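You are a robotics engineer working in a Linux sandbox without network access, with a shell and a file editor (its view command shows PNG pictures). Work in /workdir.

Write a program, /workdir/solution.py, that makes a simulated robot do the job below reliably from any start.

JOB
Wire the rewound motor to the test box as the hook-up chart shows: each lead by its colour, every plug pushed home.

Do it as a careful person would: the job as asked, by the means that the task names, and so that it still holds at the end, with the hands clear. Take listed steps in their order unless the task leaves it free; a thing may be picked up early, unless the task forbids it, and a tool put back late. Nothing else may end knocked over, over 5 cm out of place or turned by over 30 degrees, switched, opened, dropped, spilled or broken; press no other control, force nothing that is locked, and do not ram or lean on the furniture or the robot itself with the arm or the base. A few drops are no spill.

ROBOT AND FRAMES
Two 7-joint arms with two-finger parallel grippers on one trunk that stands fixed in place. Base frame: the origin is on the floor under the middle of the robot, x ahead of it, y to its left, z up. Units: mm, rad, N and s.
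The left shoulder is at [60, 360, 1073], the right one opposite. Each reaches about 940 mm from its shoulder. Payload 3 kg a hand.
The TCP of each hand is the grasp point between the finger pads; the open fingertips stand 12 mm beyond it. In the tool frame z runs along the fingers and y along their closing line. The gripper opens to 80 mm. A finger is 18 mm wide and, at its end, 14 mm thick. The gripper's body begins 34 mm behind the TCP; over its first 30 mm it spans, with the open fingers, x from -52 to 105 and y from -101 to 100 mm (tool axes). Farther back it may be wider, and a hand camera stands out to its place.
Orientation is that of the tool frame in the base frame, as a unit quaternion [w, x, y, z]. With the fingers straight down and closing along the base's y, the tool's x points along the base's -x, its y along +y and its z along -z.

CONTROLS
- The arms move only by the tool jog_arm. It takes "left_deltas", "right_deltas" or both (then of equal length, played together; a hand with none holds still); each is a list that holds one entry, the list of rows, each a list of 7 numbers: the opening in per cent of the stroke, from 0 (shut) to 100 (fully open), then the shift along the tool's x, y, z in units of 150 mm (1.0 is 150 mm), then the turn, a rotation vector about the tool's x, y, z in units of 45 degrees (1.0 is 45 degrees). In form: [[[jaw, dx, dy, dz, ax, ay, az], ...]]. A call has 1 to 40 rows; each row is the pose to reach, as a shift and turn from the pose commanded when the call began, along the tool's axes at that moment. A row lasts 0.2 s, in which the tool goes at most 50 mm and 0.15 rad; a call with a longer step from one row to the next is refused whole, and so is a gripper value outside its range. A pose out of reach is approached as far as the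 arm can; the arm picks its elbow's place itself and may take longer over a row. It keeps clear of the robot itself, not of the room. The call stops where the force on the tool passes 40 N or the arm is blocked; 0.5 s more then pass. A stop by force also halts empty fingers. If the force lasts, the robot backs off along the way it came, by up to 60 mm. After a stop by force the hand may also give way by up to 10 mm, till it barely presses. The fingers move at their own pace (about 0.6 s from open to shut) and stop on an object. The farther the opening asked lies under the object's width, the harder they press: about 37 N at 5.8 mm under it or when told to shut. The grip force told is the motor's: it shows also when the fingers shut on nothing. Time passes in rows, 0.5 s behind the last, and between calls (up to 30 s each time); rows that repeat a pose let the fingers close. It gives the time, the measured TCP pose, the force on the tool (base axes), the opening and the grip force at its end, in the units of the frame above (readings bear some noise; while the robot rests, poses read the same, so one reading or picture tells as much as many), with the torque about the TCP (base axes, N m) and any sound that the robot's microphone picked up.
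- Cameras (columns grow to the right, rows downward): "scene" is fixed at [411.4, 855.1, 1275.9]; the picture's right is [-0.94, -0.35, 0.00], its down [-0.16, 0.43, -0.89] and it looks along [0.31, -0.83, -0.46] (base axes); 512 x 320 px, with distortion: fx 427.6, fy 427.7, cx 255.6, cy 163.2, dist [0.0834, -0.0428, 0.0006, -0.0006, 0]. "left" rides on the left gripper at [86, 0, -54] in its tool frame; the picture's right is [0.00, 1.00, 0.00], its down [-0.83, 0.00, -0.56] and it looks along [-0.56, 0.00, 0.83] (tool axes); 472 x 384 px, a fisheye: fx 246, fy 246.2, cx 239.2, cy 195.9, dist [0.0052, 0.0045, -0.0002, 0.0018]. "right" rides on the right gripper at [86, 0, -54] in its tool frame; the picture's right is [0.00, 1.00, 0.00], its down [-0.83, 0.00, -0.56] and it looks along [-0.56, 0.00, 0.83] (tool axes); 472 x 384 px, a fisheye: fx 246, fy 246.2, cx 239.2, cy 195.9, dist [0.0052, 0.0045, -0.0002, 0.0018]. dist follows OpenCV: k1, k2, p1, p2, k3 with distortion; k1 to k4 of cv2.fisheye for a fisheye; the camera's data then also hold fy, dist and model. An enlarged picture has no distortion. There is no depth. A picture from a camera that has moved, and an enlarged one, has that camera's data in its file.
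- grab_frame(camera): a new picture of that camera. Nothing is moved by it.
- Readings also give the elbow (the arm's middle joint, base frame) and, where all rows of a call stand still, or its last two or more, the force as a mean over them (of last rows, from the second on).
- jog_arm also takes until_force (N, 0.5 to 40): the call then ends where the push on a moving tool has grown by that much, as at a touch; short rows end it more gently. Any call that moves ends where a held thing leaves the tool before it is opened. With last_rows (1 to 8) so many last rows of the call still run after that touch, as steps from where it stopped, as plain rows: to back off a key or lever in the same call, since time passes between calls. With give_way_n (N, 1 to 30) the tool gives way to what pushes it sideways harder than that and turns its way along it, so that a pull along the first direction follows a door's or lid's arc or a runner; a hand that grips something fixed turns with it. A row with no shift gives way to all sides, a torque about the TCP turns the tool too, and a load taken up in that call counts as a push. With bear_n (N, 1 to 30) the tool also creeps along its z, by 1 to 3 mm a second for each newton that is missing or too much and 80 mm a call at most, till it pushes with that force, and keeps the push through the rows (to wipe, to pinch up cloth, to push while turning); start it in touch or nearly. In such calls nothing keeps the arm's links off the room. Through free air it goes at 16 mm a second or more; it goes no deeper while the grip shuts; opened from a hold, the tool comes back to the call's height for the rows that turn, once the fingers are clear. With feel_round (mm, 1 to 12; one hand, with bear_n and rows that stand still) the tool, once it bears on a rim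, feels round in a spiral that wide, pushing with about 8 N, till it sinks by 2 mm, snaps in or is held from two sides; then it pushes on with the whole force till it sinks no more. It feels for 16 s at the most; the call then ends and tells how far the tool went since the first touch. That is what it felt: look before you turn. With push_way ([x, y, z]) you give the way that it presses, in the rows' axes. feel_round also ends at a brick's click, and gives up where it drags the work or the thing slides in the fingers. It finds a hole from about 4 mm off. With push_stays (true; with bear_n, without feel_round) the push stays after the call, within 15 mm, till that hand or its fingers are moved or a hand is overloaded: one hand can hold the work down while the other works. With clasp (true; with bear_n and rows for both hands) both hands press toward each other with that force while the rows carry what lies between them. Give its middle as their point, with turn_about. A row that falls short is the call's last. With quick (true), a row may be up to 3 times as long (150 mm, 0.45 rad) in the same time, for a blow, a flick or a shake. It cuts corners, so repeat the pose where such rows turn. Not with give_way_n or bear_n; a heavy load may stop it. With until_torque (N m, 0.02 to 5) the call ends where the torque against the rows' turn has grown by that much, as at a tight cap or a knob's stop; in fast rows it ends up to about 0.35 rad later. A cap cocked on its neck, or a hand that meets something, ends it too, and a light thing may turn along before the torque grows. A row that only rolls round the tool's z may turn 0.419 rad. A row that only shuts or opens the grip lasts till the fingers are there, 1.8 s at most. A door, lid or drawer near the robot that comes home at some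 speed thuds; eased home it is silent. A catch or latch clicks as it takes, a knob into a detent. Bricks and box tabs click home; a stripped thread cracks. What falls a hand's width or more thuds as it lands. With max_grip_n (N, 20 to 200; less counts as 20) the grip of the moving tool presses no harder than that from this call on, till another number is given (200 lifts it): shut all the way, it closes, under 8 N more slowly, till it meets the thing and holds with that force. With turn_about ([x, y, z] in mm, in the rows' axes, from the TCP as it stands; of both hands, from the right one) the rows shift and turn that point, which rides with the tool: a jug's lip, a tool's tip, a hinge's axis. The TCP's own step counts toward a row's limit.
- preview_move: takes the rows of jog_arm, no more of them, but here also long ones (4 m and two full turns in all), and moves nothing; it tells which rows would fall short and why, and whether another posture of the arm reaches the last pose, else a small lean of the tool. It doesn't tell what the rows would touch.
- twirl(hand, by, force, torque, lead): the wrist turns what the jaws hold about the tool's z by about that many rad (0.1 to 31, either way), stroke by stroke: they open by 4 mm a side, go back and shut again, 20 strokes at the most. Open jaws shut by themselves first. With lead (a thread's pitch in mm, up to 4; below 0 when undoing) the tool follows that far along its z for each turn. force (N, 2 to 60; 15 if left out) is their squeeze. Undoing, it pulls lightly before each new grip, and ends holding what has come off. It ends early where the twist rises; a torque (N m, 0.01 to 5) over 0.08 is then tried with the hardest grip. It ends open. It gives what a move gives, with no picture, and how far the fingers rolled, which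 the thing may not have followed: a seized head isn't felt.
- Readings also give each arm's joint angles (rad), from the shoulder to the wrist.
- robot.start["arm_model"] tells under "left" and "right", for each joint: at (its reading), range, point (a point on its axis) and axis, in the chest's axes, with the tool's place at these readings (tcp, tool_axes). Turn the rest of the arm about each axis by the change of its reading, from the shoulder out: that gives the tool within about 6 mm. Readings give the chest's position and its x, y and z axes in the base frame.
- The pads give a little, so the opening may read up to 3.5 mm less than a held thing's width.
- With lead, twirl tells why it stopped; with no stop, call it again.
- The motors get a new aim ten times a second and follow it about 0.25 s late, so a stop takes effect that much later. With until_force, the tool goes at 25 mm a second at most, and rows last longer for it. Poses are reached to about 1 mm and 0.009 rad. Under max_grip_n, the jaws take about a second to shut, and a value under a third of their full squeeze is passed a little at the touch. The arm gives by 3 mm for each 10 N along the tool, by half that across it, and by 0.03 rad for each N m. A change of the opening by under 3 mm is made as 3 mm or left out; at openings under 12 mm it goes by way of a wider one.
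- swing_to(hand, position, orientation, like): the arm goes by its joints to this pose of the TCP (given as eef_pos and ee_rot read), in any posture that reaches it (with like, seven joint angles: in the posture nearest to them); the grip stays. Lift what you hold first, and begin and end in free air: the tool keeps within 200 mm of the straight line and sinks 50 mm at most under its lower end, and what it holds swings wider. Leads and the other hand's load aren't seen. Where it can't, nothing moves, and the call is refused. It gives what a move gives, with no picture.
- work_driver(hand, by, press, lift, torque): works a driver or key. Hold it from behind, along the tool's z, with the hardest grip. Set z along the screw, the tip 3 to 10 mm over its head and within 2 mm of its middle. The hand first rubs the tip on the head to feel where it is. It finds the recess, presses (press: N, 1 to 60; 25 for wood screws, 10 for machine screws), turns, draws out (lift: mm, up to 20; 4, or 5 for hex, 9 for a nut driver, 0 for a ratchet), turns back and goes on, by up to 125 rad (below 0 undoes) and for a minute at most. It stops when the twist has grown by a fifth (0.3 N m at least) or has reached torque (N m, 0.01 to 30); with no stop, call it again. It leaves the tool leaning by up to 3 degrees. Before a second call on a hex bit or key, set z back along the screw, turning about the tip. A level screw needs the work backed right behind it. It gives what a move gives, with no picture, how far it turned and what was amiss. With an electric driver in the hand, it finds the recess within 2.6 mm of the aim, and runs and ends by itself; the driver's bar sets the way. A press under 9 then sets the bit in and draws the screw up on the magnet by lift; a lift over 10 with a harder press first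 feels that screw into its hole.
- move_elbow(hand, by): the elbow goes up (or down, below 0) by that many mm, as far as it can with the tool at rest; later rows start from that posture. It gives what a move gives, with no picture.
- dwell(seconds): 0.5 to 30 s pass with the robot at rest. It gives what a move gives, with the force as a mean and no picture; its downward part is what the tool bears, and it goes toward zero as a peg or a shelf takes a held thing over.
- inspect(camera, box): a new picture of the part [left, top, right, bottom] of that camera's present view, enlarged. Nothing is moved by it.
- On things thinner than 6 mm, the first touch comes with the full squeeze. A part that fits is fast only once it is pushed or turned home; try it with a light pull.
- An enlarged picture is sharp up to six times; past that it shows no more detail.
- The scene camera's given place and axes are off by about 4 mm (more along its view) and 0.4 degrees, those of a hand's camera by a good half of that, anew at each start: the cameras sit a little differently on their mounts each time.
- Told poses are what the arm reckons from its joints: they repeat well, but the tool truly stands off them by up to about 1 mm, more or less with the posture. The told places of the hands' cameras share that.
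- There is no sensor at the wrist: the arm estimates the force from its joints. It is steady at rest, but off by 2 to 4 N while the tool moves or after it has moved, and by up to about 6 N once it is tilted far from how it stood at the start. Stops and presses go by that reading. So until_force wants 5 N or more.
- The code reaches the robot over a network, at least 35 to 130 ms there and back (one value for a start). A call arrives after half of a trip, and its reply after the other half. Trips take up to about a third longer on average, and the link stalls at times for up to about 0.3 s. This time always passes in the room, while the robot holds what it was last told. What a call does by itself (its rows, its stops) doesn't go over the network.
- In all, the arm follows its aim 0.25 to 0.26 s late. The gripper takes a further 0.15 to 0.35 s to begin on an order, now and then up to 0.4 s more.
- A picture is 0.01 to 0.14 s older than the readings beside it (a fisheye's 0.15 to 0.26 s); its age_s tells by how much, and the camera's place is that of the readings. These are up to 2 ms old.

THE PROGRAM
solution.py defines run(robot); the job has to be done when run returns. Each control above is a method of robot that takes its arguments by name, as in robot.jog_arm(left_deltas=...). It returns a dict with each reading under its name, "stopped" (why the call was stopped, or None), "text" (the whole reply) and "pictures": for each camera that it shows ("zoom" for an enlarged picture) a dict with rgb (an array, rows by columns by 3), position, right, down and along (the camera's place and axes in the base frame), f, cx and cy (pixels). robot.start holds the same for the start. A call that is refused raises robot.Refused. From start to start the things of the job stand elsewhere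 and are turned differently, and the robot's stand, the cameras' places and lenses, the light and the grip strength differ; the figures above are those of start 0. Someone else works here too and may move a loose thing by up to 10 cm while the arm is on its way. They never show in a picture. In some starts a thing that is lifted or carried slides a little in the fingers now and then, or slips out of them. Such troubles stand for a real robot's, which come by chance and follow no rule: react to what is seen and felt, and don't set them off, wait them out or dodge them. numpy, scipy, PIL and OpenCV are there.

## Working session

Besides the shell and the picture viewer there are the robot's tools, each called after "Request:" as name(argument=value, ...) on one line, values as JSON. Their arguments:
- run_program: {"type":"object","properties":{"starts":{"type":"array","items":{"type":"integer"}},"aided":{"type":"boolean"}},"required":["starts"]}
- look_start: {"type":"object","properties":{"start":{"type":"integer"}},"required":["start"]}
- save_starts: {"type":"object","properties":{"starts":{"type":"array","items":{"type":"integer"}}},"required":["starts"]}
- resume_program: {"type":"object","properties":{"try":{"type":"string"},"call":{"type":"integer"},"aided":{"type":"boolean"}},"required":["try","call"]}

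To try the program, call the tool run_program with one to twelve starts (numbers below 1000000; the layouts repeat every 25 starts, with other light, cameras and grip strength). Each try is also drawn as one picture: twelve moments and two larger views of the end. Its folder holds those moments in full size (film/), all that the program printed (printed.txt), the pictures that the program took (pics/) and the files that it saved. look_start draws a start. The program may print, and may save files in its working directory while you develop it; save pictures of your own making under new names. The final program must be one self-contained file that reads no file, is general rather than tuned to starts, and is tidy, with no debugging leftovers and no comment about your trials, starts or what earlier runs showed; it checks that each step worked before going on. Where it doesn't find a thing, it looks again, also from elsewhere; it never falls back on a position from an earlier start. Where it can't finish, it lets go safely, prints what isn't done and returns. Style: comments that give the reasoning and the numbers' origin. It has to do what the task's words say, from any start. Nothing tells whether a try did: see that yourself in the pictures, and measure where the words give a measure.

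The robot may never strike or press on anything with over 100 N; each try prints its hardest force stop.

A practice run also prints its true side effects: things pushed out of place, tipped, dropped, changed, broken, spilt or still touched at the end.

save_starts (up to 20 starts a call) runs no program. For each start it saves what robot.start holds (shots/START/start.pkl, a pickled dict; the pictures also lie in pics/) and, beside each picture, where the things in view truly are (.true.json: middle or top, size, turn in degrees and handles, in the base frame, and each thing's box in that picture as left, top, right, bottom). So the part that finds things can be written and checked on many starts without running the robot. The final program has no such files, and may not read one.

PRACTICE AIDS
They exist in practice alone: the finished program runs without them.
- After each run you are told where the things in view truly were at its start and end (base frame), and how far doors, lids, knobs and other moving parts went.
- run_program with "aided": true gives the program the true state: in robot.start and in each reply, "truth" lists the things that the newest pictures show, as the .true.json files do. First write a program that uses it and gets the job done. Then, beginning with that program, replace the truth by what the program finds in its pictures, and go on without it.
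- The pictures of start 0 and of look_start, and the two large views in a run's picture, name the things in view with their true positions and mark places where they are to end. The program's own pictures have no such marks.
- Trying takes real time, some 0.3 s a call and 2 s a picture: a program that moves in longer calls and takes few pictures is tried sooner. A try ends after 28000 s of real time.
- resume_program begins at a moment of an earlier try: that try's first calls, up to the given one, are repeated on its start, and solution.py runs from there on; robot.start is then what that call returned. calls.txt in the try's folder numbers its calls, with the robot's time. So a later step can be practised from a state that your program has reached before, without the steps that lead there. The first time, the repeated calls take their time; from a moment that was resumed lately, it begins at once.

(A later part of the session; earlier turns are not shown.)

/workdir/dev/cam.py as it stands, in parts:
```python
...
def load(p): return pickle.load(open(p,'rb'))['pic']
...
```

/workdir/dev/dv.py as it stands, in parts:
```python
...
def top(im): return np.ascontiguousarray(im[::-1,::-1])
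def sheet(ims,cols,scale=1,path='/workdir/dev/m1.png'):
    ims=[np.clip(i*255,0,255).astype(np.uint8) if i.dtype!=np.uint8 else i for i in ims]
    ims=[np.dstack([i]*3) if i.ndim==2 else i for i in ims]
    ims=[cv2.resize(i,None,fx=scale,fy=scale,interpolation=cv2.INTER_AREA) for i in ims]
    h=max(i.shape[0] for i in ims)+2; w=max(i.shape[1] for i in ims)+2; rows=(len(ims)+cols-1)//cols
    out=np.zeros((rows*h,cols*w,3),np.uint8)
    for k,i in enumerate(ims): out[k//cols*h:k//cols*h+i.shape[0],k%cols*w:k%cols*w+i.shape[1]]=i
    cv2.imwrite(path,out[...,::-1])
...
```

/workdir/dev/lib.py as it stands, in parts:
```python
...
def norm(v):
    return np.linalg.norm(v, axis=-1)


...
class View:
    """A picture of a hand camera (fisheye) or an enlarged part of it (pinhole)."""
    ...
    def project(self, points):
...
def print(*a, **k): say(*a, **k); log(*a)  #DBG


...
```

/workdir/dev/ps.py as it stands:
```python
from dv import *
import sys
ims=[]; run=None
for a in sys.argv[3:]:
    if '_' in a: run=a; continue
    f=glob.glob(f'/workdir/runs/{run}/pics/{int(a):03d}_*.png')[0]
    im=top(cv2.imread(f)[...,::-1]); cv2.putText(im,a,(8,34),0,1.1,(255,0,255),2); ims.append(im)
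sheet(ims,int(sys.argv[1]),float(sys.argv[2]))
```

View /workdir/dev/m1.png

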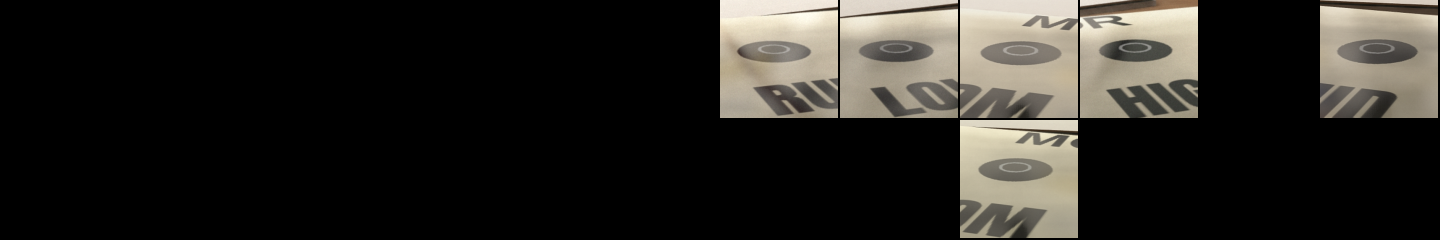

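```bash
cd /workdir/dev; python3 - <<'E'
import glob,json
for f in sorted(glob.glob('/workdir/runs/081_start13/pics/*_zoom.json'))[12:20]:
    p=json.load(open(f)); print(f[-13:],p['f'],p['cx'],p['cy'],p['position'])
E
python3 ps.py 4 0.6 081_start13 $(ls ../runs/081_start13/pics | grep png | cut -d_ -f1 | awk '$1>412 && $1<462')
```

```text
072_zoom.json 566.6 238.0 55.0 [629.8, 17.7, 800.3]
075_zoom.json 566.6 238.0 55.0 [614.2, 43.7, 799.6]
079_zoom.json 1446.0 249.1 369.2 [658.8, 34.6, 798.1]
083_zoom.json 566.6 244.0 53.2 [659.4, 30.7, 786.7]
093_zoom.json 1394.4 249.0 -74.2 [656.2, 34.0, 787.8]
101_zoom.json 292.5 236.3 356.3 [620.4, -187.8, 1040.9]
103_zoom.json 292.5 236.3 356.3 [557.3, -124.3, 1040.8]
107_zoom.json 292.5 236.3 356.3 [696.4, -243.1, 1040.6]
```

View /workdir/dev/m1.png

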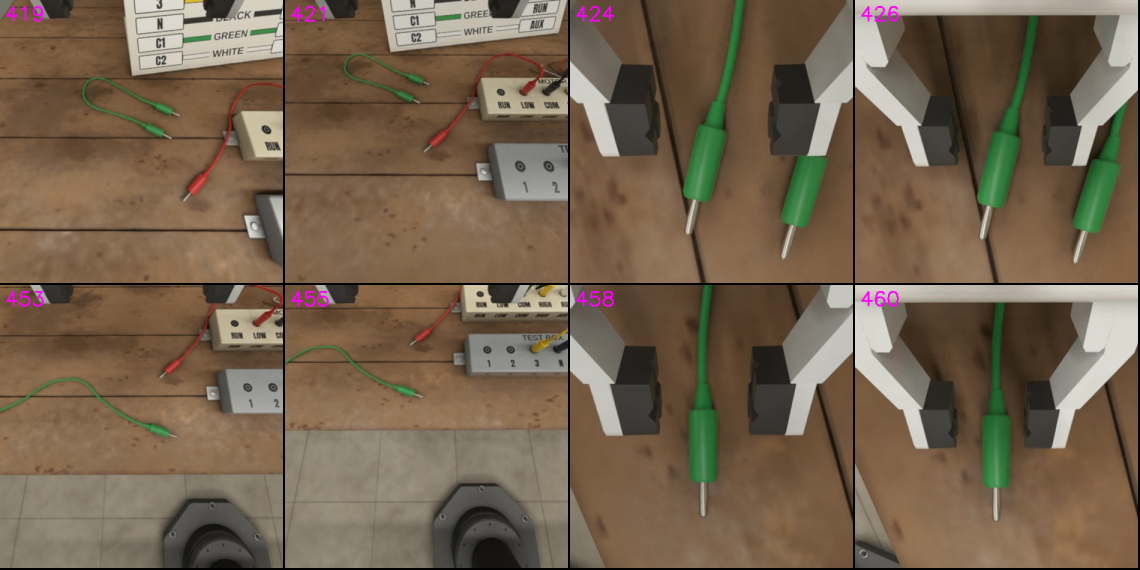

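```bash
cd /workdir/dev; cat feet.py; ls; cmp /workdir/solution.py solution_v13_final.py && echo same; ls /workdir
```

```text
from dv import *
import sys
ims=[]
for a in sys.argv[1:]:
    run,x,y=a.split(','); x=float(x);y=float(y)      # first test socket
    socks={(r,c):np.array([x+115*r,y-40*c,763]) for r in (0,1) for c in range(6)}
    got={}
    for f in sorted(glob.glob(f'/workdir/runs/{run}/pics/*_zoom.png'),key=lambda f:int(f.split('/')[-1].split('_')[0])):
        pic=json.load(open(f[:-3]+'json'))
        if pic['f']<1250: continue
        pic['rgb']=cv2.imread(f)[...,::-1]; v=View(pic,None,None,0)
        for k,s in socks.items():
            if norm(s-v.eye)<140 and norm(v.project(s)-v.centre)<110: got[k]=top(v.rgb[96:-96,96:-96])
    ims+=[got.get(k,np.zeros((280,280,3),np.uint8)) for k in socks]
sheet(ims,12,0.42)
b186.txt
base.py
build.py
cam.py
ct.py
dv.py
e1.py
e10.py
e11.py
e12.py
e13.py
e14.py
e15.py
e16.py
e17.py
e18.py
e19.py
e2.py
e20.py
e21.py
e22.py
e3.py
e30.py
e31.py
e32.py
e33.py
e4.py
e40.py
e41.py
e5.py
e6.py
e7.py
e8.py
e9.py
ed.py
ev.sh
f_job_old.py
feet.py
fin.py
gp.py
gp2.py
held_cases.pkl
kin.py
lg.sh
lg2.sh
lg3.sh
lib.py
log.txt
m1.png
m2.png
m3.png
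mont.py
p1.py
p2.py
p3.py
p4.py
p5.py
p6.py
ps.py
rect.py
seats.py
sh.py
show.py
show.sh
solution_v12_final.py
solution_v13_final.py
spy.py
src
src_v1
src_v10
src_v11
src_v12
src_v13
src_v2
src_v3
src_v4
src_v5
src_v6
src_v7
src_v8
src_v9
t1.py
t10.py
t11.py
t12.py
t13.py
t14.py
t15.py
t16.py
t17.py
t18.py
t2.py
t20.py
t21.py
t22.py
t23.py
t24.py
t25.py
t26.py
t27.py
t28.py
t29.py
t3.py
t30.py
t31.py
t32.py
t33.py
t34.py
t4.py
t40.py
t41.py
t5.py
t6.py
t7.py
t8.py
t9.py
same
dev
pics
runs
shots
solution.py
start0
```

```bash
cd /workdir/dev; sed -i 's/norm(v.project(s)-v.centre)<110/norm(v.project(s)-np.array([236,236]))<110/' feet.py; python3 feet.py 081_start13,647,150; python3 -c "
import cv2; print(cv2.imread('m1.png').shape)"; cat rect.py; ls ../runs | tail -5
```

```text
(120, 1440, 3)
from lib import *
import sys,glob,json
rows=[]
for a in sys.argv[1:]:
    run,x,y=a.split(','); x=float(x);y=float(y)      # y: first test socket
    fs=sorted(glob.glob(f'/workdir/runs/{run}/pics/*_zoom.png'),key=lambda f:int(f.split('/')[-1].split('_')[0]))
    ims=[]
    for f in (fs[-2],fs[-1]):
      pic=json.load(open(f[:-3]+'json')); pic['rgb']=cv2.imread(f); v=View(pic,None,None,0)
      for X_ in (x,x+115):
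        ys,zs=np.meshgrid(np.arange(y-100,y-220,-1/3),np.arange(812,745,-1/3))
        uv=v.project(np.stack([ys*0+X_,ys,zs],-1)).astype(np.float32)
        im=cv2.remap(v.rgb,uv[...,0],uv[...,1],cv2.INTER_CUBIC)
        for z in (760,790): im[int((812-z)*3),::6]=(255,0,255)
        im[:,-2:]=0
        ims.append(im)
    r=np.hstack(ims); cv2.putText(r,run[4:],(5,18),0,0.6,(255,0,255),2); rows.append(r)
cv2.imwrite('m1.png',np.vstack(rows))
080_start41
080_start64
080_start66
081_start113
081_start13
```

View /workdir/dev/m1.png

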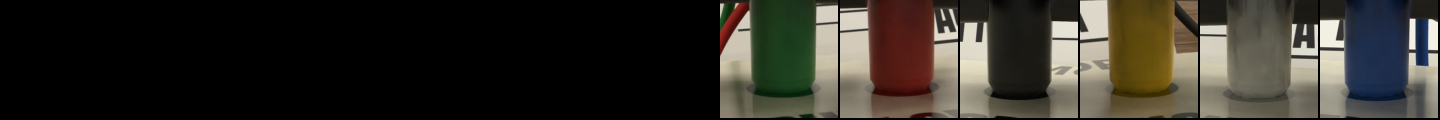

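```bash
cd /workdir/dev; ls ../runs/081_start13; cat ../runs/081_start13/printed.txt; python3 - <<'E'
from dv import *
run='081_start13'
for f in sorted(glob.glob(f'/workdir/runs/{run}/pics/*_zoom.png'),key=lambda f:int(f.split('/')[-1].split('_')[0])):
    pic=json.load(open(f[:-3]+'json'))
    if pic['f']<1250: continue
    p=np.array(pic['position']);a=np.array(pic['along'])
    t=(763-p[2])/a[2]
    print(f.split('/')[-1],round(pic['f']),np.round(p+t*a),round(t))
E
```

```text
calls.txt
film
film.png
pics
printed.txt
solution.py
The chart asks for red from test socket 1 to motor socket 2; yellow from test socket 3 to motor socket 4; green from test socket 5 to motor socket 1; blue from test socket 2 to motor socket 6; black from test socket 4 to motor socket 3; white from test socket 6 to motor socket 5 (counted from the left).
With the green lead, the left hand did not get there.
All twelve plugs have snapped home.
079_zoom.png 1446 [795.  81. 763.] 148
093_zoom.png 1394 [713.  54. 763.] 65
148_zoom.png 1439 [803.  13. 763.] 157
162_zoom.png 1410 [720.  46. 763.] 70
326_zoom.png 1441 [797.  94. 763.] 151
339_zoom.png 1403 [716. 127. 763.] 65
386_zoom.png 1439 [810.   6. 763.] 164
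402_zoom.png 1392 [713. -26. 763.] 64
483_zoom.png 1439 [807. 132. 763.] 161
496_zoom.png 1408 [718. 166. 763.] 68
563_zoom.png 1441 [804. -35. 763.] 159
577_zoom.png 1399 [714. -66. 763.] 65
```

```bash
cd /workdir/dev; python3 - <<'E'
from dv import *
run='081_start13';x,y=647,150
socks={(r,c):np.array([x+115*r,y-40*c,763]) for r in (0,1) for c in range(6)}
for f in sorted(glob.glob(f'/workdir/runs/{run}/pics/*_zoom.png'),key=lambda f:int(f.split('/')[-1].split('_')[0])):
    pic=json.load(open(f[:-3]+'json'))
    if pic['f']<1250: continue
    pic['rgb']=cv2.imread(f)[...,::-1]; v=View(pic,None,None,0)
    k=min(socks,key=lambda k:norm(v.project(socks[k])-236))
    print(f.split('/')[-1],k,pic['rgb'].shape,np.round(v.project(socks[k])),round(norm(socks[k]-v.eye)),np.round(v.eye))
E
```

```text
079_zoom.png (1, 2) (472, 472, 3) [251. 266.] 115 [659.  35. 798.]
093_zoom.png (1, 2) (472, 472, 3) [241. 172.] 114 [656.  34. 788.]
148_zoom.png (1, 3) (472, 472, 3) [235. 266.] 115 [659.  63. 800.]
162_zoom.png (1, 3) (472, 472, 3) [195. 187.] 113 [659.  67. 790.]
326_zoom.png (1, 1) (472, 472, 3) [232. 268.] 113 [659. 143. 798.]
339_zoom.png (1, 1) (472, 472, 3) [193. 191.] 112 [659. 147. 788.]
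386_zoom.png (1, 4) (472, 472, 3) [255. 263.] 115 [660. -46. 801.]
402_zoom.png (1, 4) (472, 472, 3) [245. 169.] 114 [657. -45. 788.]
483_zoom.png (1, 0) (472, 472, 3) [237. 268.] 114 [660. 182. 800.]
496_zoom.png (1, 0) (472, 472, 3) [192. 187.] 113 [658. 186. 789.]
563_zoom.png (1, 5) (472, 472, 3) [259. 261.] 116 [658. -85. 800.]
577_zoom.png (1, 5) (472, 472, 3) [251. 172.] 113 [657. -85. 788.]
```

```bash
cd /workdir/dev; grep -n "def \|stands_proud\|shows_gap" src/g_insert.py; sed -n '/def stands_proud/,/^    def [a-z_]*(.*/p' src/g_insert.py | head -80
```

```text
16:def socket_name(row, col):
23:    def __init__(self, hand, row, col, lean, tip, axis):
33:    def pin(self):
36:    def depth(self):
39:    def attitude(self):
43:    def rel(self, p):  #DBG
46:    def free_height(self, start, end, R):
54:    def glide(self, target, R, hold=0):
64:    def glimpse(self):
69:    def see_plug(self, tilt):
81:    def see_hole(self, R):
101:    def locate_hole(self, side):
129:    def find_hole(self):
151:    def sink(self, off):
174:    def press(self, stages, sound="snap"):
201:    def pull(self):
208:    def sweep(self, way):
223:    def ease(self):
226:    def stands_proud(self):
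230:        return shows_gap(self.hand.zoom(self.hole + 3 * Z, 39), self.hole)
232:    def let_go(self):
236:    def back_off(self):
240:    def press_on_shoulder(self):
256:    def lift_out(self):
261:    def push_in(self):
281:    def run(self, attempt):
289:        proud = leap is not None and self.stands_proud()
299:            self.home = (leap is not None or self.press_on_shoulder()) and not self.stands_proud()
309:    def undo(self):
    def stands_proud(self):
        """Takes the push off, and looks at the plug's foot."""
        self.ease()
        log("   SEAT", Hand.count + 1, self.row, self.col, *self.hole.round(2), self.depth())  #DBG
        return shows_gap(self.hand.zoom(self.hole + 3 * Z, 39), self.hole)

    def let_go(self):
```

```bash
cd /workdir/dev; python3 - <<'E'
from dv import *
run='081_start13';x,y=647,150
socks={(r,c):np.array([x+115*r,y-40*c,763]) for r in (0,1) for c in range(6)}
for f in sorted(glob.glob(f'/workdir/runs/{run}/pics/*_zoom.png'),key=lambda f:int(f.split('/')[-1].split('_')[0])):
    pic=json.load(open(f[:-3]+'json'))
    if pic['f']<800: continue
    pic['rgb']=cv2.imread(f)[...,::-1]; v=View(pic,None,None,0)
    k=min(socks,key=lambda k:norm(v.project(socks[k])-236))
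    if norm(socks[k]-v.eye)<200: print(f.split('/')[-1],round(pic['f']),k,np.round(v.project(socks[k])),round(norm(socks[k]-v.eye)),np.round(v.eye))
E
```

```text
079_zoom.png 1446 (1, 2) [251. 266.] 115 [659.  35. 798.]
093_zoom.png 1394 (1, 2) [241. 172.] 114 [656.  34. 788.]
148_zoom.png 1439 (1, 3) [235. 266.] 115 [659.  63. 800.]
162_zoom.png 1410 (1, 3) [195. 187.] 113 [659.  67. 790.]
209_zoom.png 975 (0, 2) [225. 204.] 163 [584.  71. 913.]
212_zoom.png 921 (0, 2) [170. 330.] 137 [582.  65. 883.]
225_zoom.png 1165 (0, 2) [203. 193.] 117 [585.  69. 862.]
270_zoom.png 987 (0, 3) [230. 186.] 162 [591.  27. 915.]
273_zoom.png 981 (0, 3) [212. 321.] 138 [588.  24. 888.]
284_zoom.png 1157 (0, 3) [255. 167.] 122 [587.  30. 869.]
326_zoom.png 1441 (1, 1) [232. 268.] 113 [659. 143. 798.]
339_zoom.png 1403 (1, 1) [193. 191.] 112 [659. 147. 788.]
386_zoom.png 1439 (1, 4) [255. 263.] 115 [660. -46. 801.]
402_zoom.png 1392 (1, 4) [245. 169.] 114 [657. -45. 788.]
483_zoom.png 1439 (1, 0) [237. 268.] 114 [660. 182. 800.]
496_zoom.png 1408 (1, 0) [192. 187.] 113 [658. 186. 789.]
563_zoom.png 1441 (1, 5) [259. 261.] 116 [658. -85. 800.]
577_zoom.png 1399 (1, 5) [251. 172.] 113 [657. -85. 788.]
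649_zoom.png 973 (0, 1) [233. 205.] 166 [584. 107. 916.]
652_zoom.png 937 (0, 1) [210. 307.] 140 [581. 105. 886.]
661_zoom.png 1142 (0, 1) [248. 169.] 124 [581. 110. 868.]
703_zoom.png 973 (0, 4) [221. 205.] 163 [585.  -9. 913.]
706_zoom.png 921 (0, 4) [182. 334.] 136 [583. -14. 884.]
715_zoom.png 1156 (0, 4) [205. 201.] 121 [584. -10. 866.]
757_zoom.png 977 (0, 5) [229. 197.] 163 [584. -53. 913.]
760_zoom.png 912 (0, 5) [220. 310.] 138 [580. -55. 884.]
769_zoom.png 1138 (0, 5) [247. 162.] 123 [582. -51. 867.]
812_zoom.png 985 (0, 0) [221. 192.] 160 [588. 151. 911.]
815_zoom.png 934 (0, 0) [179. 335.] 135 [586. 146. 883.]
825_zoom.png 1172 (0, 0) [209. 196.] 118 [586. 149. 865.]
```

```bash
cd /workdir/dev; cat > feet.py <<'E'
from dv import *
import sys
ims=[]
for a in sys.argv[1:]:
    run,x,y=a.split(','); x=float(x);y=float(y)      # first test socket
    socks={(r,c):np.array([x+115*r,y-40*c,763]) for r in (0,1) for c in range(6)}
    got={}
    for f in sorted(glob.glob(f'/workdir/runs/{run}/pics/*_zoom.png'),key=lambda f:int(f.split('/')[-1].split('_')[0])):
        pic=json.load(open(f[:-3]+'json'))
        if pic['f']<1080: continue
        pic['rgb']=cv2.imread(f)[...,::-1]; v=View(pic,None,None,0)
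        k=min(socks,key=lambda k:norm(v.project(socks[k])-236)); s=socks[k]
        if norm(s-v.eye)<140 and norm(v.project(s)-236)<130:
            u,w=np.clip(v.project(s).round().astype(int),140,472-140)
            got[k]=top(v.rgb[w-140:w+140,u-140:u+140])
    ims+=[got.get(k,np.zeros((280,280,3),np.uint8)) for k in socks]
sheet(ims,12,0.45)
E
python3 feet.py 081_start13,647,150 081_start113,647,150
```

```text
(no output)
```

View /workdir/dev/m1.png

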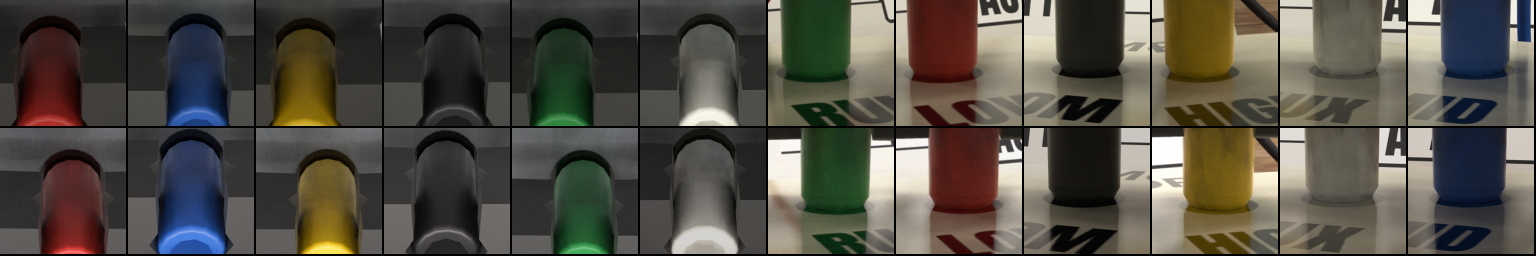

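Request:
run_program(starts=[17,18,19,20,21,22,23,24,512,613])

```text
start 17: the program ran to its end; ended at 2137 s after 1293 calls; force stops 0; side effects: none; picture: runs/082_start17/film.png
truly, at the start (base frame, mm): red test lead middle [532.0, 301.0, 722.0]; red plug middle [556.0, 198.0, 726.0], turned -155.0 degrees; red plug middle [595.0, 217.0, 726.0], turned -155.0 degrees; blue test lead middle [636.0, -332.0, 723.0]; blue plug middle [573.0, -248.0, 726.0], turned -166.0 degrees; blue plug middle [613.0, -229.0, 726.0], turned 137.0 degrees; yellow test lead middle [687.0, 334.0, 722.0]; yellow plug middle [650.0, 235.0, 726.0], turned -5.0 degrees; yellow plug middle [693.0, 229.0, 726.0], turned 163.0 degrees; black test lead middle [749.0, -271.0, 727.0]; black plug middle [670.0, -203.0, 726.0], turned -149.0 degrees; black plug middle [704.0, -176.0, 726.0], turned 41.0 degrees; green test lead middle [835.0, 320.0, 722.0]; green plug middle [783.0, 229.0, 726.0], turned -12.0 degrees; green plug middle [825.0, 215.0, 726.0], turned 156.0 degrees; white test lead middle [797.0, -361.0, 722.0]
truly, at the end (base frame, mm): red test lead middle [737.0, 104.0, 788.0]; red plug middle [762.0, 60.0, 772.0], turned 151.0 degrees; red plug middle [647.0, 100.0, 772.0], turned -49.0 degrees; blue test lead middle [729.0, -19.0, 815.0]; blue plug middle [762.0, -100.0, 775.0], turned 8.0 degrees; blue plug middle [647.0, 60.0, 772.0], turned 99.0 degrees; yellow test lead middle [731.0, 37.0, 821.0]; yellow plug middle [762.0, -20.0, 772.0], turned 172.0 degrees; yellow plug middle [647.0, 20.0, 772.0], turned -11.0 degrees; black test lead middle [728.0, -42.0, 811.0]; black plug middle [762.0, 20.0, 772.0], turned 22.0 degrees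; black plug middle [647.0, -20.0, 772.0], turned 170.0 degrees; green test lead middle [728.0, 15.0, 831.0]; green plug middle [762.0, 100.0, 772.0], turned 155.0 degrees; green plug middle [647.0, -60.0, 772.0], turned -82.0 degrees; white test lead middle [690.0, -42.0, 809.0]
The chart asks for red from test socket 1 to motor socket 2; yellow from test socket 3 to motor socket 4; green from test socket 5 to motor socket 1; blue from test socket 2 to motor socket 6; black from test socket 4 to motor socket 3; white from test socket 6 to motor socket 5 (counted from the left).
With the blue lead, the plug has slipped in the fingers.
With the blue lead, something lies under the fingers beside the blue plug.
With the white lead, the right hand is caught.
With the white lead, no part of it is in sight and within reach.
With the white lead, no part of it is in sight and within reach.
With the white lead, no part of it is in sight and within reach.
With the white lead, no part of it is in sight and within reach.
With the white lead, no part of it is in sight and within reach.
With the white lead, the white plug is not where it was seen.
With the white lead, no part of it is in sight and within reach.
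With the white lead, no part of it is in sight and within reach.
With the white lead, no part of it is in sight and within reach.
Not done: the white lead in test socket 6, the white lead in motor socket 5.

start 18: the program ran to its end; ended at 1233 s after 695 calls; force stops 0; side effects: none; picture: runs/082_start18/film.png
truly, at the start (base frame, mm): red test lead middle [611.0, 410.0, 722.0]; red plug middle [590.0, 307.0, 726.0], turned 6.0 degrees; red plug middle [634.0, 307.0, 726.0], turned 168.0 degrees; blue test lead middle [567.0, -236.0, 723.0]; blue plug middle [548.0, -133.0, 726.0], turned 168.0 degrees; blue plug middle [592.0, -134.0, 726.0], turned 111.0 degrees; yellow test lead middle [739.0, 382.0, 722.0]; yellow plug middle [675.0, 298.0, 726.0], turned -21.0 degrees; yellow plug middle [715.0, 279.0, 726.0], turned 147.0 degrees; black test lead middle [647.0, -317.0, 723.0]; black plug middle [648.0, -212.0, 726.0], turned 157.0 degrees; black plug middle [691.0, -221.0, 726.0], turned -5.0 degrees; green test lead middle [881.0, 304.0, 722.0]; green plug middle [818.0, 221.0, 726.0], turned -19.0 degrees; green plug middle [857.0, 202.0, 726.0], turned 149.0 degrees; white test lead middle [717.0, -255.0, 722.0]
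truly, at the end (base frame, mm): red test lead middle [738.0, 155.0, 788.0]; red plug middle [762.0, 110.0, 772.0], turned 164.0 degrees; red plug middle [647.0, 150.0, 772.0], turned -56.0 degrees; blue test lead middle [723.0, 39.0, 831.0]; blue plug middle [762.0, -50.0, 772.0], turned 20.0 degrees; blue plug middle [647.0, 110.0, 772.0], turned -97.0 degrees; yellow test lead middle [724.0, 73.0, 840.0]; yellow plug middle [762.0, 30.0, 772.0], turned 166.0 degrees; yellow plug middle [647.0, 70.0, 772.0], turned -9.0 degrees; black test lead middle [741.0, 12.0, 812.0]; black plug middle [762.0, 70.0, 772.0], turned 13.0 degrees; black plug middle [647.0, 30.0, 772.0], turned 156.0 degrees; green test lead middle [723.0, 62.0, 842.0]; green plug middle [762.0, 150.0, 772.0], turned 150.0 degrees; green plug middle [647.0, -10.0, 772.0], turned -105.0 degrees; white test lead middle [737.0, -59.0, 791.0]
The chart asks for red from test socket 1 to motor socket 2; yellow from test socket 3 to motor socket 4; green from test socket 5 to motor socket 1; blue from test socket 2 to motor socket 6; black from test socket 4 to motor socket 3; white from test socket 6 to motor socket 5 (counted from the left).
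All twelve plugs have snapped home.

start 19: the program ran to its end; ended at 1254 s after 719 calls; force stops 0; side effects: none; picture: runs/082_start19/film.png
truly, at the start (base frame, mm): red test lead middle [583.0, 306.0, 722.0]; red plug middle [587.0, 201.0, 726.0], turned 20.0 degrees; red plug middle [629.0, 212.0, 726.0], turned -178.0 degrees; blue test lead middle [616.0, -385.0, 723.0]; blue plug middle [558.0, -297.0, 726.0], turned -170.0 degrees; blue plug middle [599.0, -281.0, 726.0], turned 135.0 degrees; yellow test lead middle [671.0, 313.0, 722.0]; yellow plug middle [680.0, 208.0, 726.0], turned 21.0 degrees; yellow plug middle [722.0, 221.0, 726.0], turned -171.0 degrees; black test lead middle [707.0, -352.0, 723.0]; black plug middle [687.0, -249.0, 726.0], turned 168.0 degrees; black plug middle [731.0, -250.0, 726.0], turned 8.0 degrees; green test lead middle [810.0, 331.0, 722.0]; green plug middle [769.0, 234.0, 726.0], turned -5.0 degrees; green plug middle [812.0, 226.0, 726.0], turned 163.0 degrees; white test lead middle [793.0, -384.0, 723.0]
truly, at the end (base frame, mm): red test lead middle [738.0, 65.0, 800.0]; red plug middle [762.0, 10.0, 772.0], turned 170.0 degrees; red plug middle [647.0, 50.0, 772.0], turned -64.0 degrees; blue test lead middle [705.0, -93.0, 807.0]; blue plug middle [762.0, -150.0, 772.0], turned 10.0 degrees; blue plug middle [647.0, 10.0, 772.0], turned -117.0 degrees; yellow test lead middle [738.0, -25.0, 840.0]; yellow plug middle [762.0, -70.0, 772.0], turned 170.0 degrees; yellow plug middle [647.0, -30.0, 772.0], turned 29.0 degrees; black test lead middle [739.0, -88.0, 809.0]; black plug middle [762.0, -30.0, 772.0], turned 22.0 degrees; black plug middle [647.0, -70.0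, 772.0], turned 151.0 degrees; green test lead middle [718.0, -25.0, 829.0]; green plug middle [762.0, 50.0, 772.0], turned 153.0 degrees; green plug middle [647.0, -110.0, 772.0], turned -78.0 degrees; white test lead middle [728.0, -128.0, 799.0]
The chart asks for red from test socket 1 to motor socket 2; yellow from test socket 3 to motor socket 4; green from test socket 5 to motor socket 1; blue from test socket 2 to motor socket 6; black from test socket 4 to motor socket 3; white from test socket 6 to motor socket 5 (counted from the left).
All twelve plugs have snapped home.

start 20: the program ran to its end; ended at 1425 s after 794 calls; force stops 0; side effects: none; picture: runs/082_start20/film.png
truly, at the start (base frame, mm): red test lead middle [625.0, 350.0, 724.0]; red plug middle [564.0, 265.0, 726.0], turned 153.0 degrees; red plug middle [603.0, 248.0, 726.0], turned -19.0 degrees; blue test lead middle [614.0, -275.0, 724.0]; blue plug middle [560.0, -180.0, 726.0], turned 21.0 degrees; blue plug middle [593.0, -179.0, 726.0], turned 25.0 degrees; yellow test lead middle [680.0, 351.0, 723.0]; yellow plug middle [661.0, 247.0, 726.0], turned 1.0 degrees; yellow plug middle [704.0, 248.0, 726.0], turned 8.0 degrees; black test lead middle [645.0, -285.0, 723.0]; black plug middle [675.0, -169.0, 726.0], turned 159.0 degrees; black plug middle [719.0, -225.0, 726.0], turned 150.0 degrees; green test lead middle [861.0, 405.0, 722.0]; green plug middle [787.0, 329.0, 726.0], turned -26.0 degrees; green plug middle [824.0, 306.0, 726.0], turned 142.0 degrees; white test lead middle [766.0, -334.0, 723.0]
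truly, at the end (base frame, mm): red test lead middle [729.0, 161.0, 845.0]; red plug middle [762.0, 110.0, 772.0], turned 170.0 degrees; red plug middle [647.0, 150.0, 772.0], turned -62.0 degrees; blue test lead middle [708.0, 28.0, 838.0]; blue plug middle [647.0, 110.0, 772.0], turned 97.0 degrees; blue plug middle [762.0, -50.0, 772.0], turned 10.0 degrees; yellow test lead middle [713.0, 32.0, 817.0]; yellow plug middle [762.0, 30.0, 772.0], turned 171.0 degrees; yellow plug middle [647.0, 70.0, 772.0], turned -42.0 degrees; black test lead middle [730.0, 14.0, 794.0]; black plug middle [762.0, 70.0, 772.0], turned 10.0 degrees; black plug middle [647.0, 30.0, 772.0], turned -26.0 degrees; green test lead middle [721.0, 65.0, 834.0]; green plug middle [762.0, 150.0, 772.0], turned 150.0 degrees; green plug middle [647.0, -10.0, 772.0], turned -81.0 degrees; white test lead middle [734.0, -58.0, 788.0]
The chart asks for red from test socket 1 to motor socket 2; yellow from test socket 3 to motor socket 4; green from test socket 5 to motor socket 1; blue from test socket 2 to motor socket 6; black from test socket 4 to motor socket 3; white from test socket 6 to motor socket 5 (counted from the left).
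The plug in motor socket 5 snapped in freely, but its foot was not seen to be down.
All twelve plugs have snapped home.

start 21: the program ran to its end; ended at 1357 s after 762 calls; force stops 0; side effects: none; picture: runs/082_start21/film.png
truly, at the start (base frame, mm): red test lead middle [628.0, 302.0, 723.0]; red plug middle [562.0, 226.0, 726.0], turned -28.0 degrees; red plug middle [597.0, 197.0, 726.0], turned -26.0 degrees; blue test lead middle [613.0, -301.0, 723.0]; blue plug middle [562.0, -209.0, 726.0], turned -177.0 degrees; blue plug middle [604.0, -196.0, 726.0], turned 176.0 degrees; yellow test lead middle [667.0, 341.0, 723.0]; yellow plug middle [646.0, 237.0, 726.0], turned -120.0 degrees; yellow plug middle [689.0, 238.0, 726.0], turned 154.0 degrees; black test lead middle [665.0, -328.0, 725.0]; black plug middle [672.0, -220.0, 726.0], turned -9.0 degrees; black plug middle [708.0, -237.0, 726.0], turned -14.0 degrees; green test lead middle [875.0, 314.0, 722.0]; green plug middle [811.0, 230.0, 726.0], turned -20.0 degrees; green plug middle [851.0, 212.0, 726.0], turned 149.0 degrees; white test lead middle [736.0, -319.0, 724.0]
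truly, at the end (base frame, mm): red test lead middle [743.0, 114.0, 818.0]; red plug middle [762.0, 60.0, 772.0], turned -15.0 degrees; red plug middle [647.0, 100.0, 772.0], turned -48.0 degrees; blue test lead middle [705.0, -45.0, 809.0]; blue plug middle [762.0, -100.0, 772.0], turned 21.0 degrees; blue plug middle [647.0, 60.0, 772.0], turned -134.0 degrees; yellow test lead middle [753.0, 25.0, 810.0]; yellow plug middle [647.0, 20.0, 772.0], turned 171.0 degrees; yellow plug middle [762.0, -20.0, 772.0], turned 161.0 degrees; black test lead middle [741.0, -35.0, 812.0]; black plug middle [762.0, 20.0, 772.0], turned 11.0 degrees; black plug middle [647.0, -20.0, 772.0], turned 132.0 degrees; green test lead middle [728.0, 4.0, 821.0]; green plug middle [762.0, 100.0, 772.0], turned 151.0 degrees; green plug middle [647.0, -60.0, 772.0], turned -81.0 degrees; white test lead middle [722.0, -114.0, 800.0]
The chart asks for red from test socket 1 to motor socket 2; yellow from test socket 3 to motor socket 4; green from test socket 5 to motor socket 1; blue from test socket 2 to motor socket 6; black from test socket 4 to motor socket 3; white from test socket 6 to motor socket 5 (counted from the left).
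With the blue lead, something lies under the fingers beside the blue plug.
With the blue lead, something lies under the fingers beside the blue plug.
All twelve plugs have snapped home.

start 22: the program ran to its end; ended at 1970 s after 1088 calls; force stops 0; side effects: none; picture: runs/082_start22/film.png
truly, at the start (base frame, mm): red test lead middle [654.0, 222.0, 723.0]; red plug middle [602.0, 127.0, 726.0], turned 161.0 degrees; red plug middle [648.0, 119.0, 726.0], turned 161.0 degrees; blue test lead middle [621.0, -434.0, 723.0]; blue plug middle [610.0, -329.0, 726.0], turned 163.0 degrees; blue plug middle [654.0, -334.0, 726.0], turned 106.0 degrees; yellow test lead middle [710.0, 245.0, 723.0]; yellow plug middle [715.0, 140.0, 726.0], turned 13.0 degrees; yellow plug middle [758.0, 150.0, 726.0], turned 17.0 degrees; black test lead middle [758.0, -397.0, 724.0]; black plug middle [706.0, -305.0, 726.0], turned 21.0 degrees; black plug middle [749.0, -293.0, 726.0], turned -164.0 degrees; green test lead middle [832.0, 216.0, 722.0]; green plug middle [839.0, 111.0, 726.0], turned 22.0 degrees; green plug middle [881.0, 123.0, 726.0], turned -170.0 degrees; white test lead middle [816.0, -413.0, 723.0]
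truly, at the end (base frame, mm): red test lead middle [792.0, 10.0, 801.0]; red plug middle [812.0, -40.0, 772.0], turned -27.0 degrees; red plug middle [697.0, 0.0, 772.0], turned -138.0 degrees; blue test lead middle [779.0, -98.0, 820.0]; blue plug middle [812.0, -200.0, 772.0], turned 18.0 degrees; blue plug middle [697.0, -40.0, 772.0], turned -99.0 degrees; yellow test lead middle [776.0, -55.0, 816.0]; yellow plug middle [812.0, -120.0, 772.0], turned -159.0 degrees; yellow plug middle [697.0, -80.0, 772.0], turned 33.0 degrees; black test lead middle [782.0, -119.0, 820.0]; black plug middle [812.0, -80.0, 772.0], turned 21.0 degrees; black plug middle [697.0, -120.0, 772.0], turned 169.0 degrees; green test lead middle [747.0, -52.0, 817.0]; green plug middle [812.0, 0.0, 772.0], turned 155.0 degrees; green plug middle [697.0, -160.0, 772.0], turned -48.0 degrees; white test lead middle [782.0, -188.0, 842.0]
The chart asks for red from test socket 1 to motor socket 2; yellow from test socket 3 to motor socket 4; green from test socket 5 to motor socket 1; blue from test socket 2 to motor socket 6; black from test socket 4 to motor socket 3; white from test socket 6 to motor socket 5 (counted from the left).
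With the yellow lead, something lies under the fingers beside the yellow plug.
With the white lead, something lies under the fingers beside the white plug.
With the white lead, something lies under the fingers beside the white plug.
With the white lead, something lies under the fingers beside the white plug.
With the white lead, a cable is caught between the fingers.
All twelve plugs have snapped home.

start 23: the program ran to its end; ended at 1502 s after 836 calls; force stops 0; side effects: none; picture: runs/082_start23/film.png
truly, at the start (base frame, mm): red test lead middle [632.0, 202.0, 722.0]; red plug middle [624.0, 97.0, 726.0], turned 14.0 degrees; red plug middle [668.0, 103.0, 726.0], turned 175.0 degrees; blue test lead middle [594.0, -393.0, 722.0]; blue plug middle [610.0, -289.0, 726.0], turned -13.0 degrees; blue plug middle [651.0, -305.0, 726.0], turned 105.0 degrees; yellow test lead middle [702.0, 234.0, 722.0]; yellow plug middle [710.0, 129.0, 726.0], turned 20.0 degrees; yellow plug middle [752.0, 141.0, 726.0], turned -171.0 degrees; black test lead middle [722.0, -468.0, 725.0]; black plug middle [687.0, -380.0, 726.0], turned 179.0 degrees; black plug middle [733.0, -353.0, 726.0], turned -2.0 degrees; green test lead middle [885.0, 192.0, 722.0]; green plug middle [847.0, 93.0, 726.0], turned -3.0 degrees; green plug middle [890.0, 86.0, 726.0], turned 165.0 degrees; white test lead middle [750.0, -461.0, 723.0]
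truly, at the end (base frame, mm): red test lead middle [788.0, 9.0, 792.0]; red plug middle [812.0, -40.0, 772.0], turned 170.0 degrees; red plug middle [697.0, 0.0, 772.0], turned -59.0 degrees; blue test lead middle [756.0, -140.0, 795.0]; blue plug middle [812.0, -200.0, 772.0], turned 21.0 degrees; blue plug middle [697.0, -40.0, 772.0], turned -134.0 degrees; yellow test lead middle [778.0, -66.0, 827.0]; yellow plug middle [812.0, -120.0, 772.0], turned -166.0 degrees; yellow plug middle [697.0, -80.0, 772.0], turned 10.0 degrees; black test lead middle [763.0, -126.0, 789.0]; black plug middle [812.0, -80.0, 772.0], turned 16.0 degrees; black plug middle [697.0, -120.0, 772.0], turned -29.0 degrees; green test lead middle [775.0, -85.0, 837.0]; green plug middle [812.0, 0.0, 772.0], turned 150.0 degrees; green plug middle [697.0, -160.0, 772.0], turned -84.0 degrees; white test lead middle [789.0, -202.0, 789.0]
The chart asks for red from test socket 1 to motor socket 2; yellow from test socket 3 to motor socket 4; green from test socket 5 to motor socket 1; blue from test socket 2 to motor socket 6; black from test socket 4 to motor socket 3; white from test socket 6 to motor socket 5 (counted from the left).
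With the black lead, something lies under the fingers beside the black plug.
All twelve plugs have snapped home.

start 24: the program ran to its end; ended at 1333 s after 741 calls; force stops 0; side effects: none; picture: runs/082_start24/film.png
truly, at the start (base frame, mm): red test lead middle [650.0, 297.0, 722.0]; red plug middle [587.0, 213.0, 726.0], turned -13.0 degrees; red plug middle [627.0, 195.0, 726.0], turned 118.0 degrees; blue test lead middle [626.0, -382.0, 723.0]; blue plug middle [588.0, -284.0, 726.0], turned 178.0 degrees; blue plug middle [631.0, -277.0, 726.0], turned 123.0 degrees; yellow test lead middle [696.0, 314.0, 724.0]; yellow plug middle [685.0, 210.0, 726.0], turned 4.0 degrees; yellow plug middle [729.0, 213.0, 726.0], turned 8.0 degrees; black test lead middle [696.0, -366.0, 723.0]; black plug middle [666.0, -265.0, 726.0], turned 174.0 degrees; black plug middle [709.0, -262.0, 726.0], turned 14.0 degrees; green test lead middle [845.0, 193.0, 722.0]; green plug middle [823.0, 90.0, 726.0], turned 6.0 degrees; green plug middle [867.0, 90.0, 726.0], turned 174.0 degrees; white test lead middle [833.0, -350.0, 723.0]
truly, at the end (base frame, mm): red test lead middle [737.0, 55.0, 788.0]; red plug middle [762.0, 10.0, 772.0], turned 170.0 degrees; red plug middle [647.0, 50.0, 772.0], turned -51.0 degrees; blue test lead middle [725.0, -63.0, 828.0]; blue plug middle [762.0, -150.0, 772.0], turned 23.0 degrees; blue plug middle [647.0, 10.0, 772.0], turned -89.0 degrees; yellow test lead middle [742.0, -14.0, 818.0]; yellow plug middle [762.0, -70.0, 772.0], turned 171.0 degrees; yellow plug middle [647.0, -30.0, 772.0], turned 25.0 degrees; black test lead middle [742.0, -86.0, 816.0]; black plug middle [762.0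, -30.0, 772.0], turned 26.0 degrees; black plug middle [647.0, -70.0, 772.0], turned 171.0 degrees; green test lead middle [723.0, -33.0, 830.0]; green plug middle [762.0, 50.0, 772.0], turned 152.0 degrees; green plug middle [647.0, -110.0, 772.0], turned -90.0 degrees; white test lead middle [718.0, -149.0, 794.0]
The chart asks for red from test socket 1 to motor socket 2; yellow from test socket 3 to motor socket 4; green from test socket 5 to motor socket 1; blue from test socket 2 to motor socket 6; black from test socket 4 to motor socket 3; white from test socket 6 to motor socket 5 (counted from the left).
With the blue lead, something lies under the fingers beside the blue plug.
All twelve plugs have snapped home.

start 512: the program ran to its end; ended at 1273 s after 694 calls; force stops 0; side effects: none; picture: runs/082_start512/film.png
truly, at the start (base frame, mm): red test lead middle [633.0, 298.0, 725.0]; red plug middle [572.0, 216.0, 726.0], turned 158.0 degrees; red plug middle [608.0, 194.0, 726.0], turned 157.0 degrees; blue test lead middle [586.0, -327.0, 723.0]; blue plug middle [549.0, -228.0, 726.0], turned 178.0 degrees; blue plug middle [593.0, -222.0, 726.0], turned 120.0 degrees; yellow test lead middle [668.0, 289.0, 722.0]; yellow plug middle [664.0, 183.0, 726.0], turned 13.0 degrees; yellow plug middle [707.0, 191.0, 726.0], turned 178.0 degrees; black test lead middle [681.0, -410.0, 723.0]; black plug middle [659.0, -308.0, 726.0], turned 170.0 degrees; black plug middle [703.0, -307.0, 726.0], turned 9.0 degrees; green test lead middle [843.0, 276.0, 722.0]; green plug middle [832.0, 171.0, 726.0], turned 11.0 degrees; green plug middle [875.0, 176.0, 726.0], turned 180.0 degrees; white test lead middle [791.0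, -376.0, 723.0]
truly, at the end (base frame, mm): red test lead middle [737.0, 53.0, 789.0]; red plug middle [762.0, 10.0, 772.0], turned 160.0 degrees; red plug middle [647.0, 50.0, 772.0], turned -50.0 degrees; blue test lead middle [722.0, -69.0, 840.0]; blue plug middle [762.0, -150.0, 772.0], turned 19.0 degrees; blue plug middle [647.0, 10.0, 772.0], turned -65.0 degrees; yellow test lead middle [710.0, -49.0, 842.0]; yellow plug middle [762.0, -70.0, 772.0], turned 172.0 degrees; yellow plug middle [647.0, -30.0, 772.0], turned 4.0 degrees; black test lead middle [723.0, -57.0, 842.0]; black plug middle [762.0, -30.0, 772.0], turned 11.0 degrees; black plug middle [647.0, -70.0, 772.0], turned -171.0 degrees; green test lead middle [726.0, -38.0, 839.0]; green plug middle [762.0, 50.0, 772.0], turned 170.0 degrees; green plug middle [647.0, -110.0, 772.0], turned -97.0 degrees; white test lead middle [738.0, -152.0, 790.0]
The chart asks for red from test socket 1 to motor socket 2; yellow from test socket 3 to motor socket 4; green from test socket 5 to motor socket 1; blue from test socket 2 to motor socket 6; black from test socket 4 to motor socket 3; white from test socket 6 to motor socket 5 (counted from the left).
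All twelve plugs have snapped home.

start 613: the program ran to its end; ended at 2202 s after 1258 calls; force stops 0; side effects: none; picture: runs/082_start613/film.png
truly, at the start (base frame, mm): red test lead middle [583.0, 354.0, 722.0]; red plug middle [549.0, 254.0, 726.0], turned -1.0 degrees; red plug middle [593.0, 249.0, 726.0], turned 161.0 degrees; blue test lead middle [597.0, -288.0, 724.0]; blue plug middle [551.0, -187.0, 726.0], turned 15.0 degrees; blue plug middle [597.0, -188.0, 726.0], turned -166.0 degrees; yellow test lead middle [695.0, 356.0, 722.0]; yellow plug middle [654.0, 259.0, 726.0], turned -7.0 degrees; yellow plug middle [697.0, 251.0, 726.0], turned 161.0 degrees; black test lead middle [662.0, -286.0, 723.0]; black plug middle [648.0, -187.0, 726.0], turned 176.0 degrees; black plug middle [690.0, -180.0, 726.0], turned 173.0 degrees; green test lead middle [832.0, 403.0, 722.0]; green plug middle [768.0, 319.0, 726.0], turned -20.0 degrees; green plug middle [808.0, 300.0, 726.0], turned 148.0 degrees; white test lead middle [820.0, -293.0, 723.0]
truly, at the end (base frame, mm): red test lead middle [740.0, 153.0, 789.0]; red plug middle [762.0, 110.0, 772.0], turned 165.0 degrees; red plug middle [647.0, 150.0, 772.0], turned -51.0 degrees; blue test lead middle [711.0, 9.0, 796.0]; blue plug middle [762.0, -50.0, 772.0], turned 9.0 degrees; blue plug middle [647.0, 110.0, 772.0], turned -103.0 degrees; yellow test lead middle [738.0, 88.0, 807.0]; yellow plug middle [762.0, 30.0, 772.0], turned 163.0 degrees; yellow plug middle [647.0, 70.0, 772.0], turned 1.0 degrees; black test lead middle [711.0, 9.0, 805.0]; black plug middle [762.0, 70.0, 772.0], turned 5.0 degrees; black plug middle [647.0, 30.0, 772.0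], turned 26.0 degrees; green test lead middle [719.0, 90.0, 803.0]; green plug middle [762.0, 150.0, 772.0], turned 152.0 degrees; green plug middle [647.0, -10.0, 772.0], turned -81.0 degrees; white test lead middle [734.0, -52.0, 787.0]
The chart asks for red from test socket 1 to motor socket 2; yellow from test socket 3 to motor socket 4; green from test socket 5 to motor socket 1; blue from test socket 2 to motor socket 6; black from test socket 4 to motor socket 3; white from test socket 6 to motor socket 5 (counted from the left).
With the black lead, something lies under the fingers beside the black plug.
With the black lead, something lies under the fingers beside the black plug.
With the black lead, something lies under the fingers beside the black plug.
With the black lead, something lies under the fingers beside the black plug.
With the black lead, something lies under the fingers beside the black plug.
With the black lead, something lies under the fingers beside the black plug.
With the black lead, something lies under the fingers beside the black plug.
With the black lead, something lies under the fingers beside the black plug.
With the black lead, something lies under the fingers beside the black plug.
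With the blue lead, something lies under the fingers beside the blue plug.
With the blue lead, something lies under the fingers beside the blue plug.
With the blue lead, something lies under the fingers beside the blue plug.
All twelve plugs have snapped home.
```

```bash
cd /workdir/dev; python3 feet.py 082_start17,647,100 082_start18,647,150 082_start19,647,50 082_start20,647,150 082_start21,647,100 082_start22,697,0 082_start23,697,0 082_start24,647,50 082_start512,647,50 082_start613,647,150; cp m1.png m2.png; python3 rect.py 082_start17,647,100 082_start18,647,150 082_start19,647,50 082_start20,647,150 082_start21,647,100
```

```text
(no output)
```

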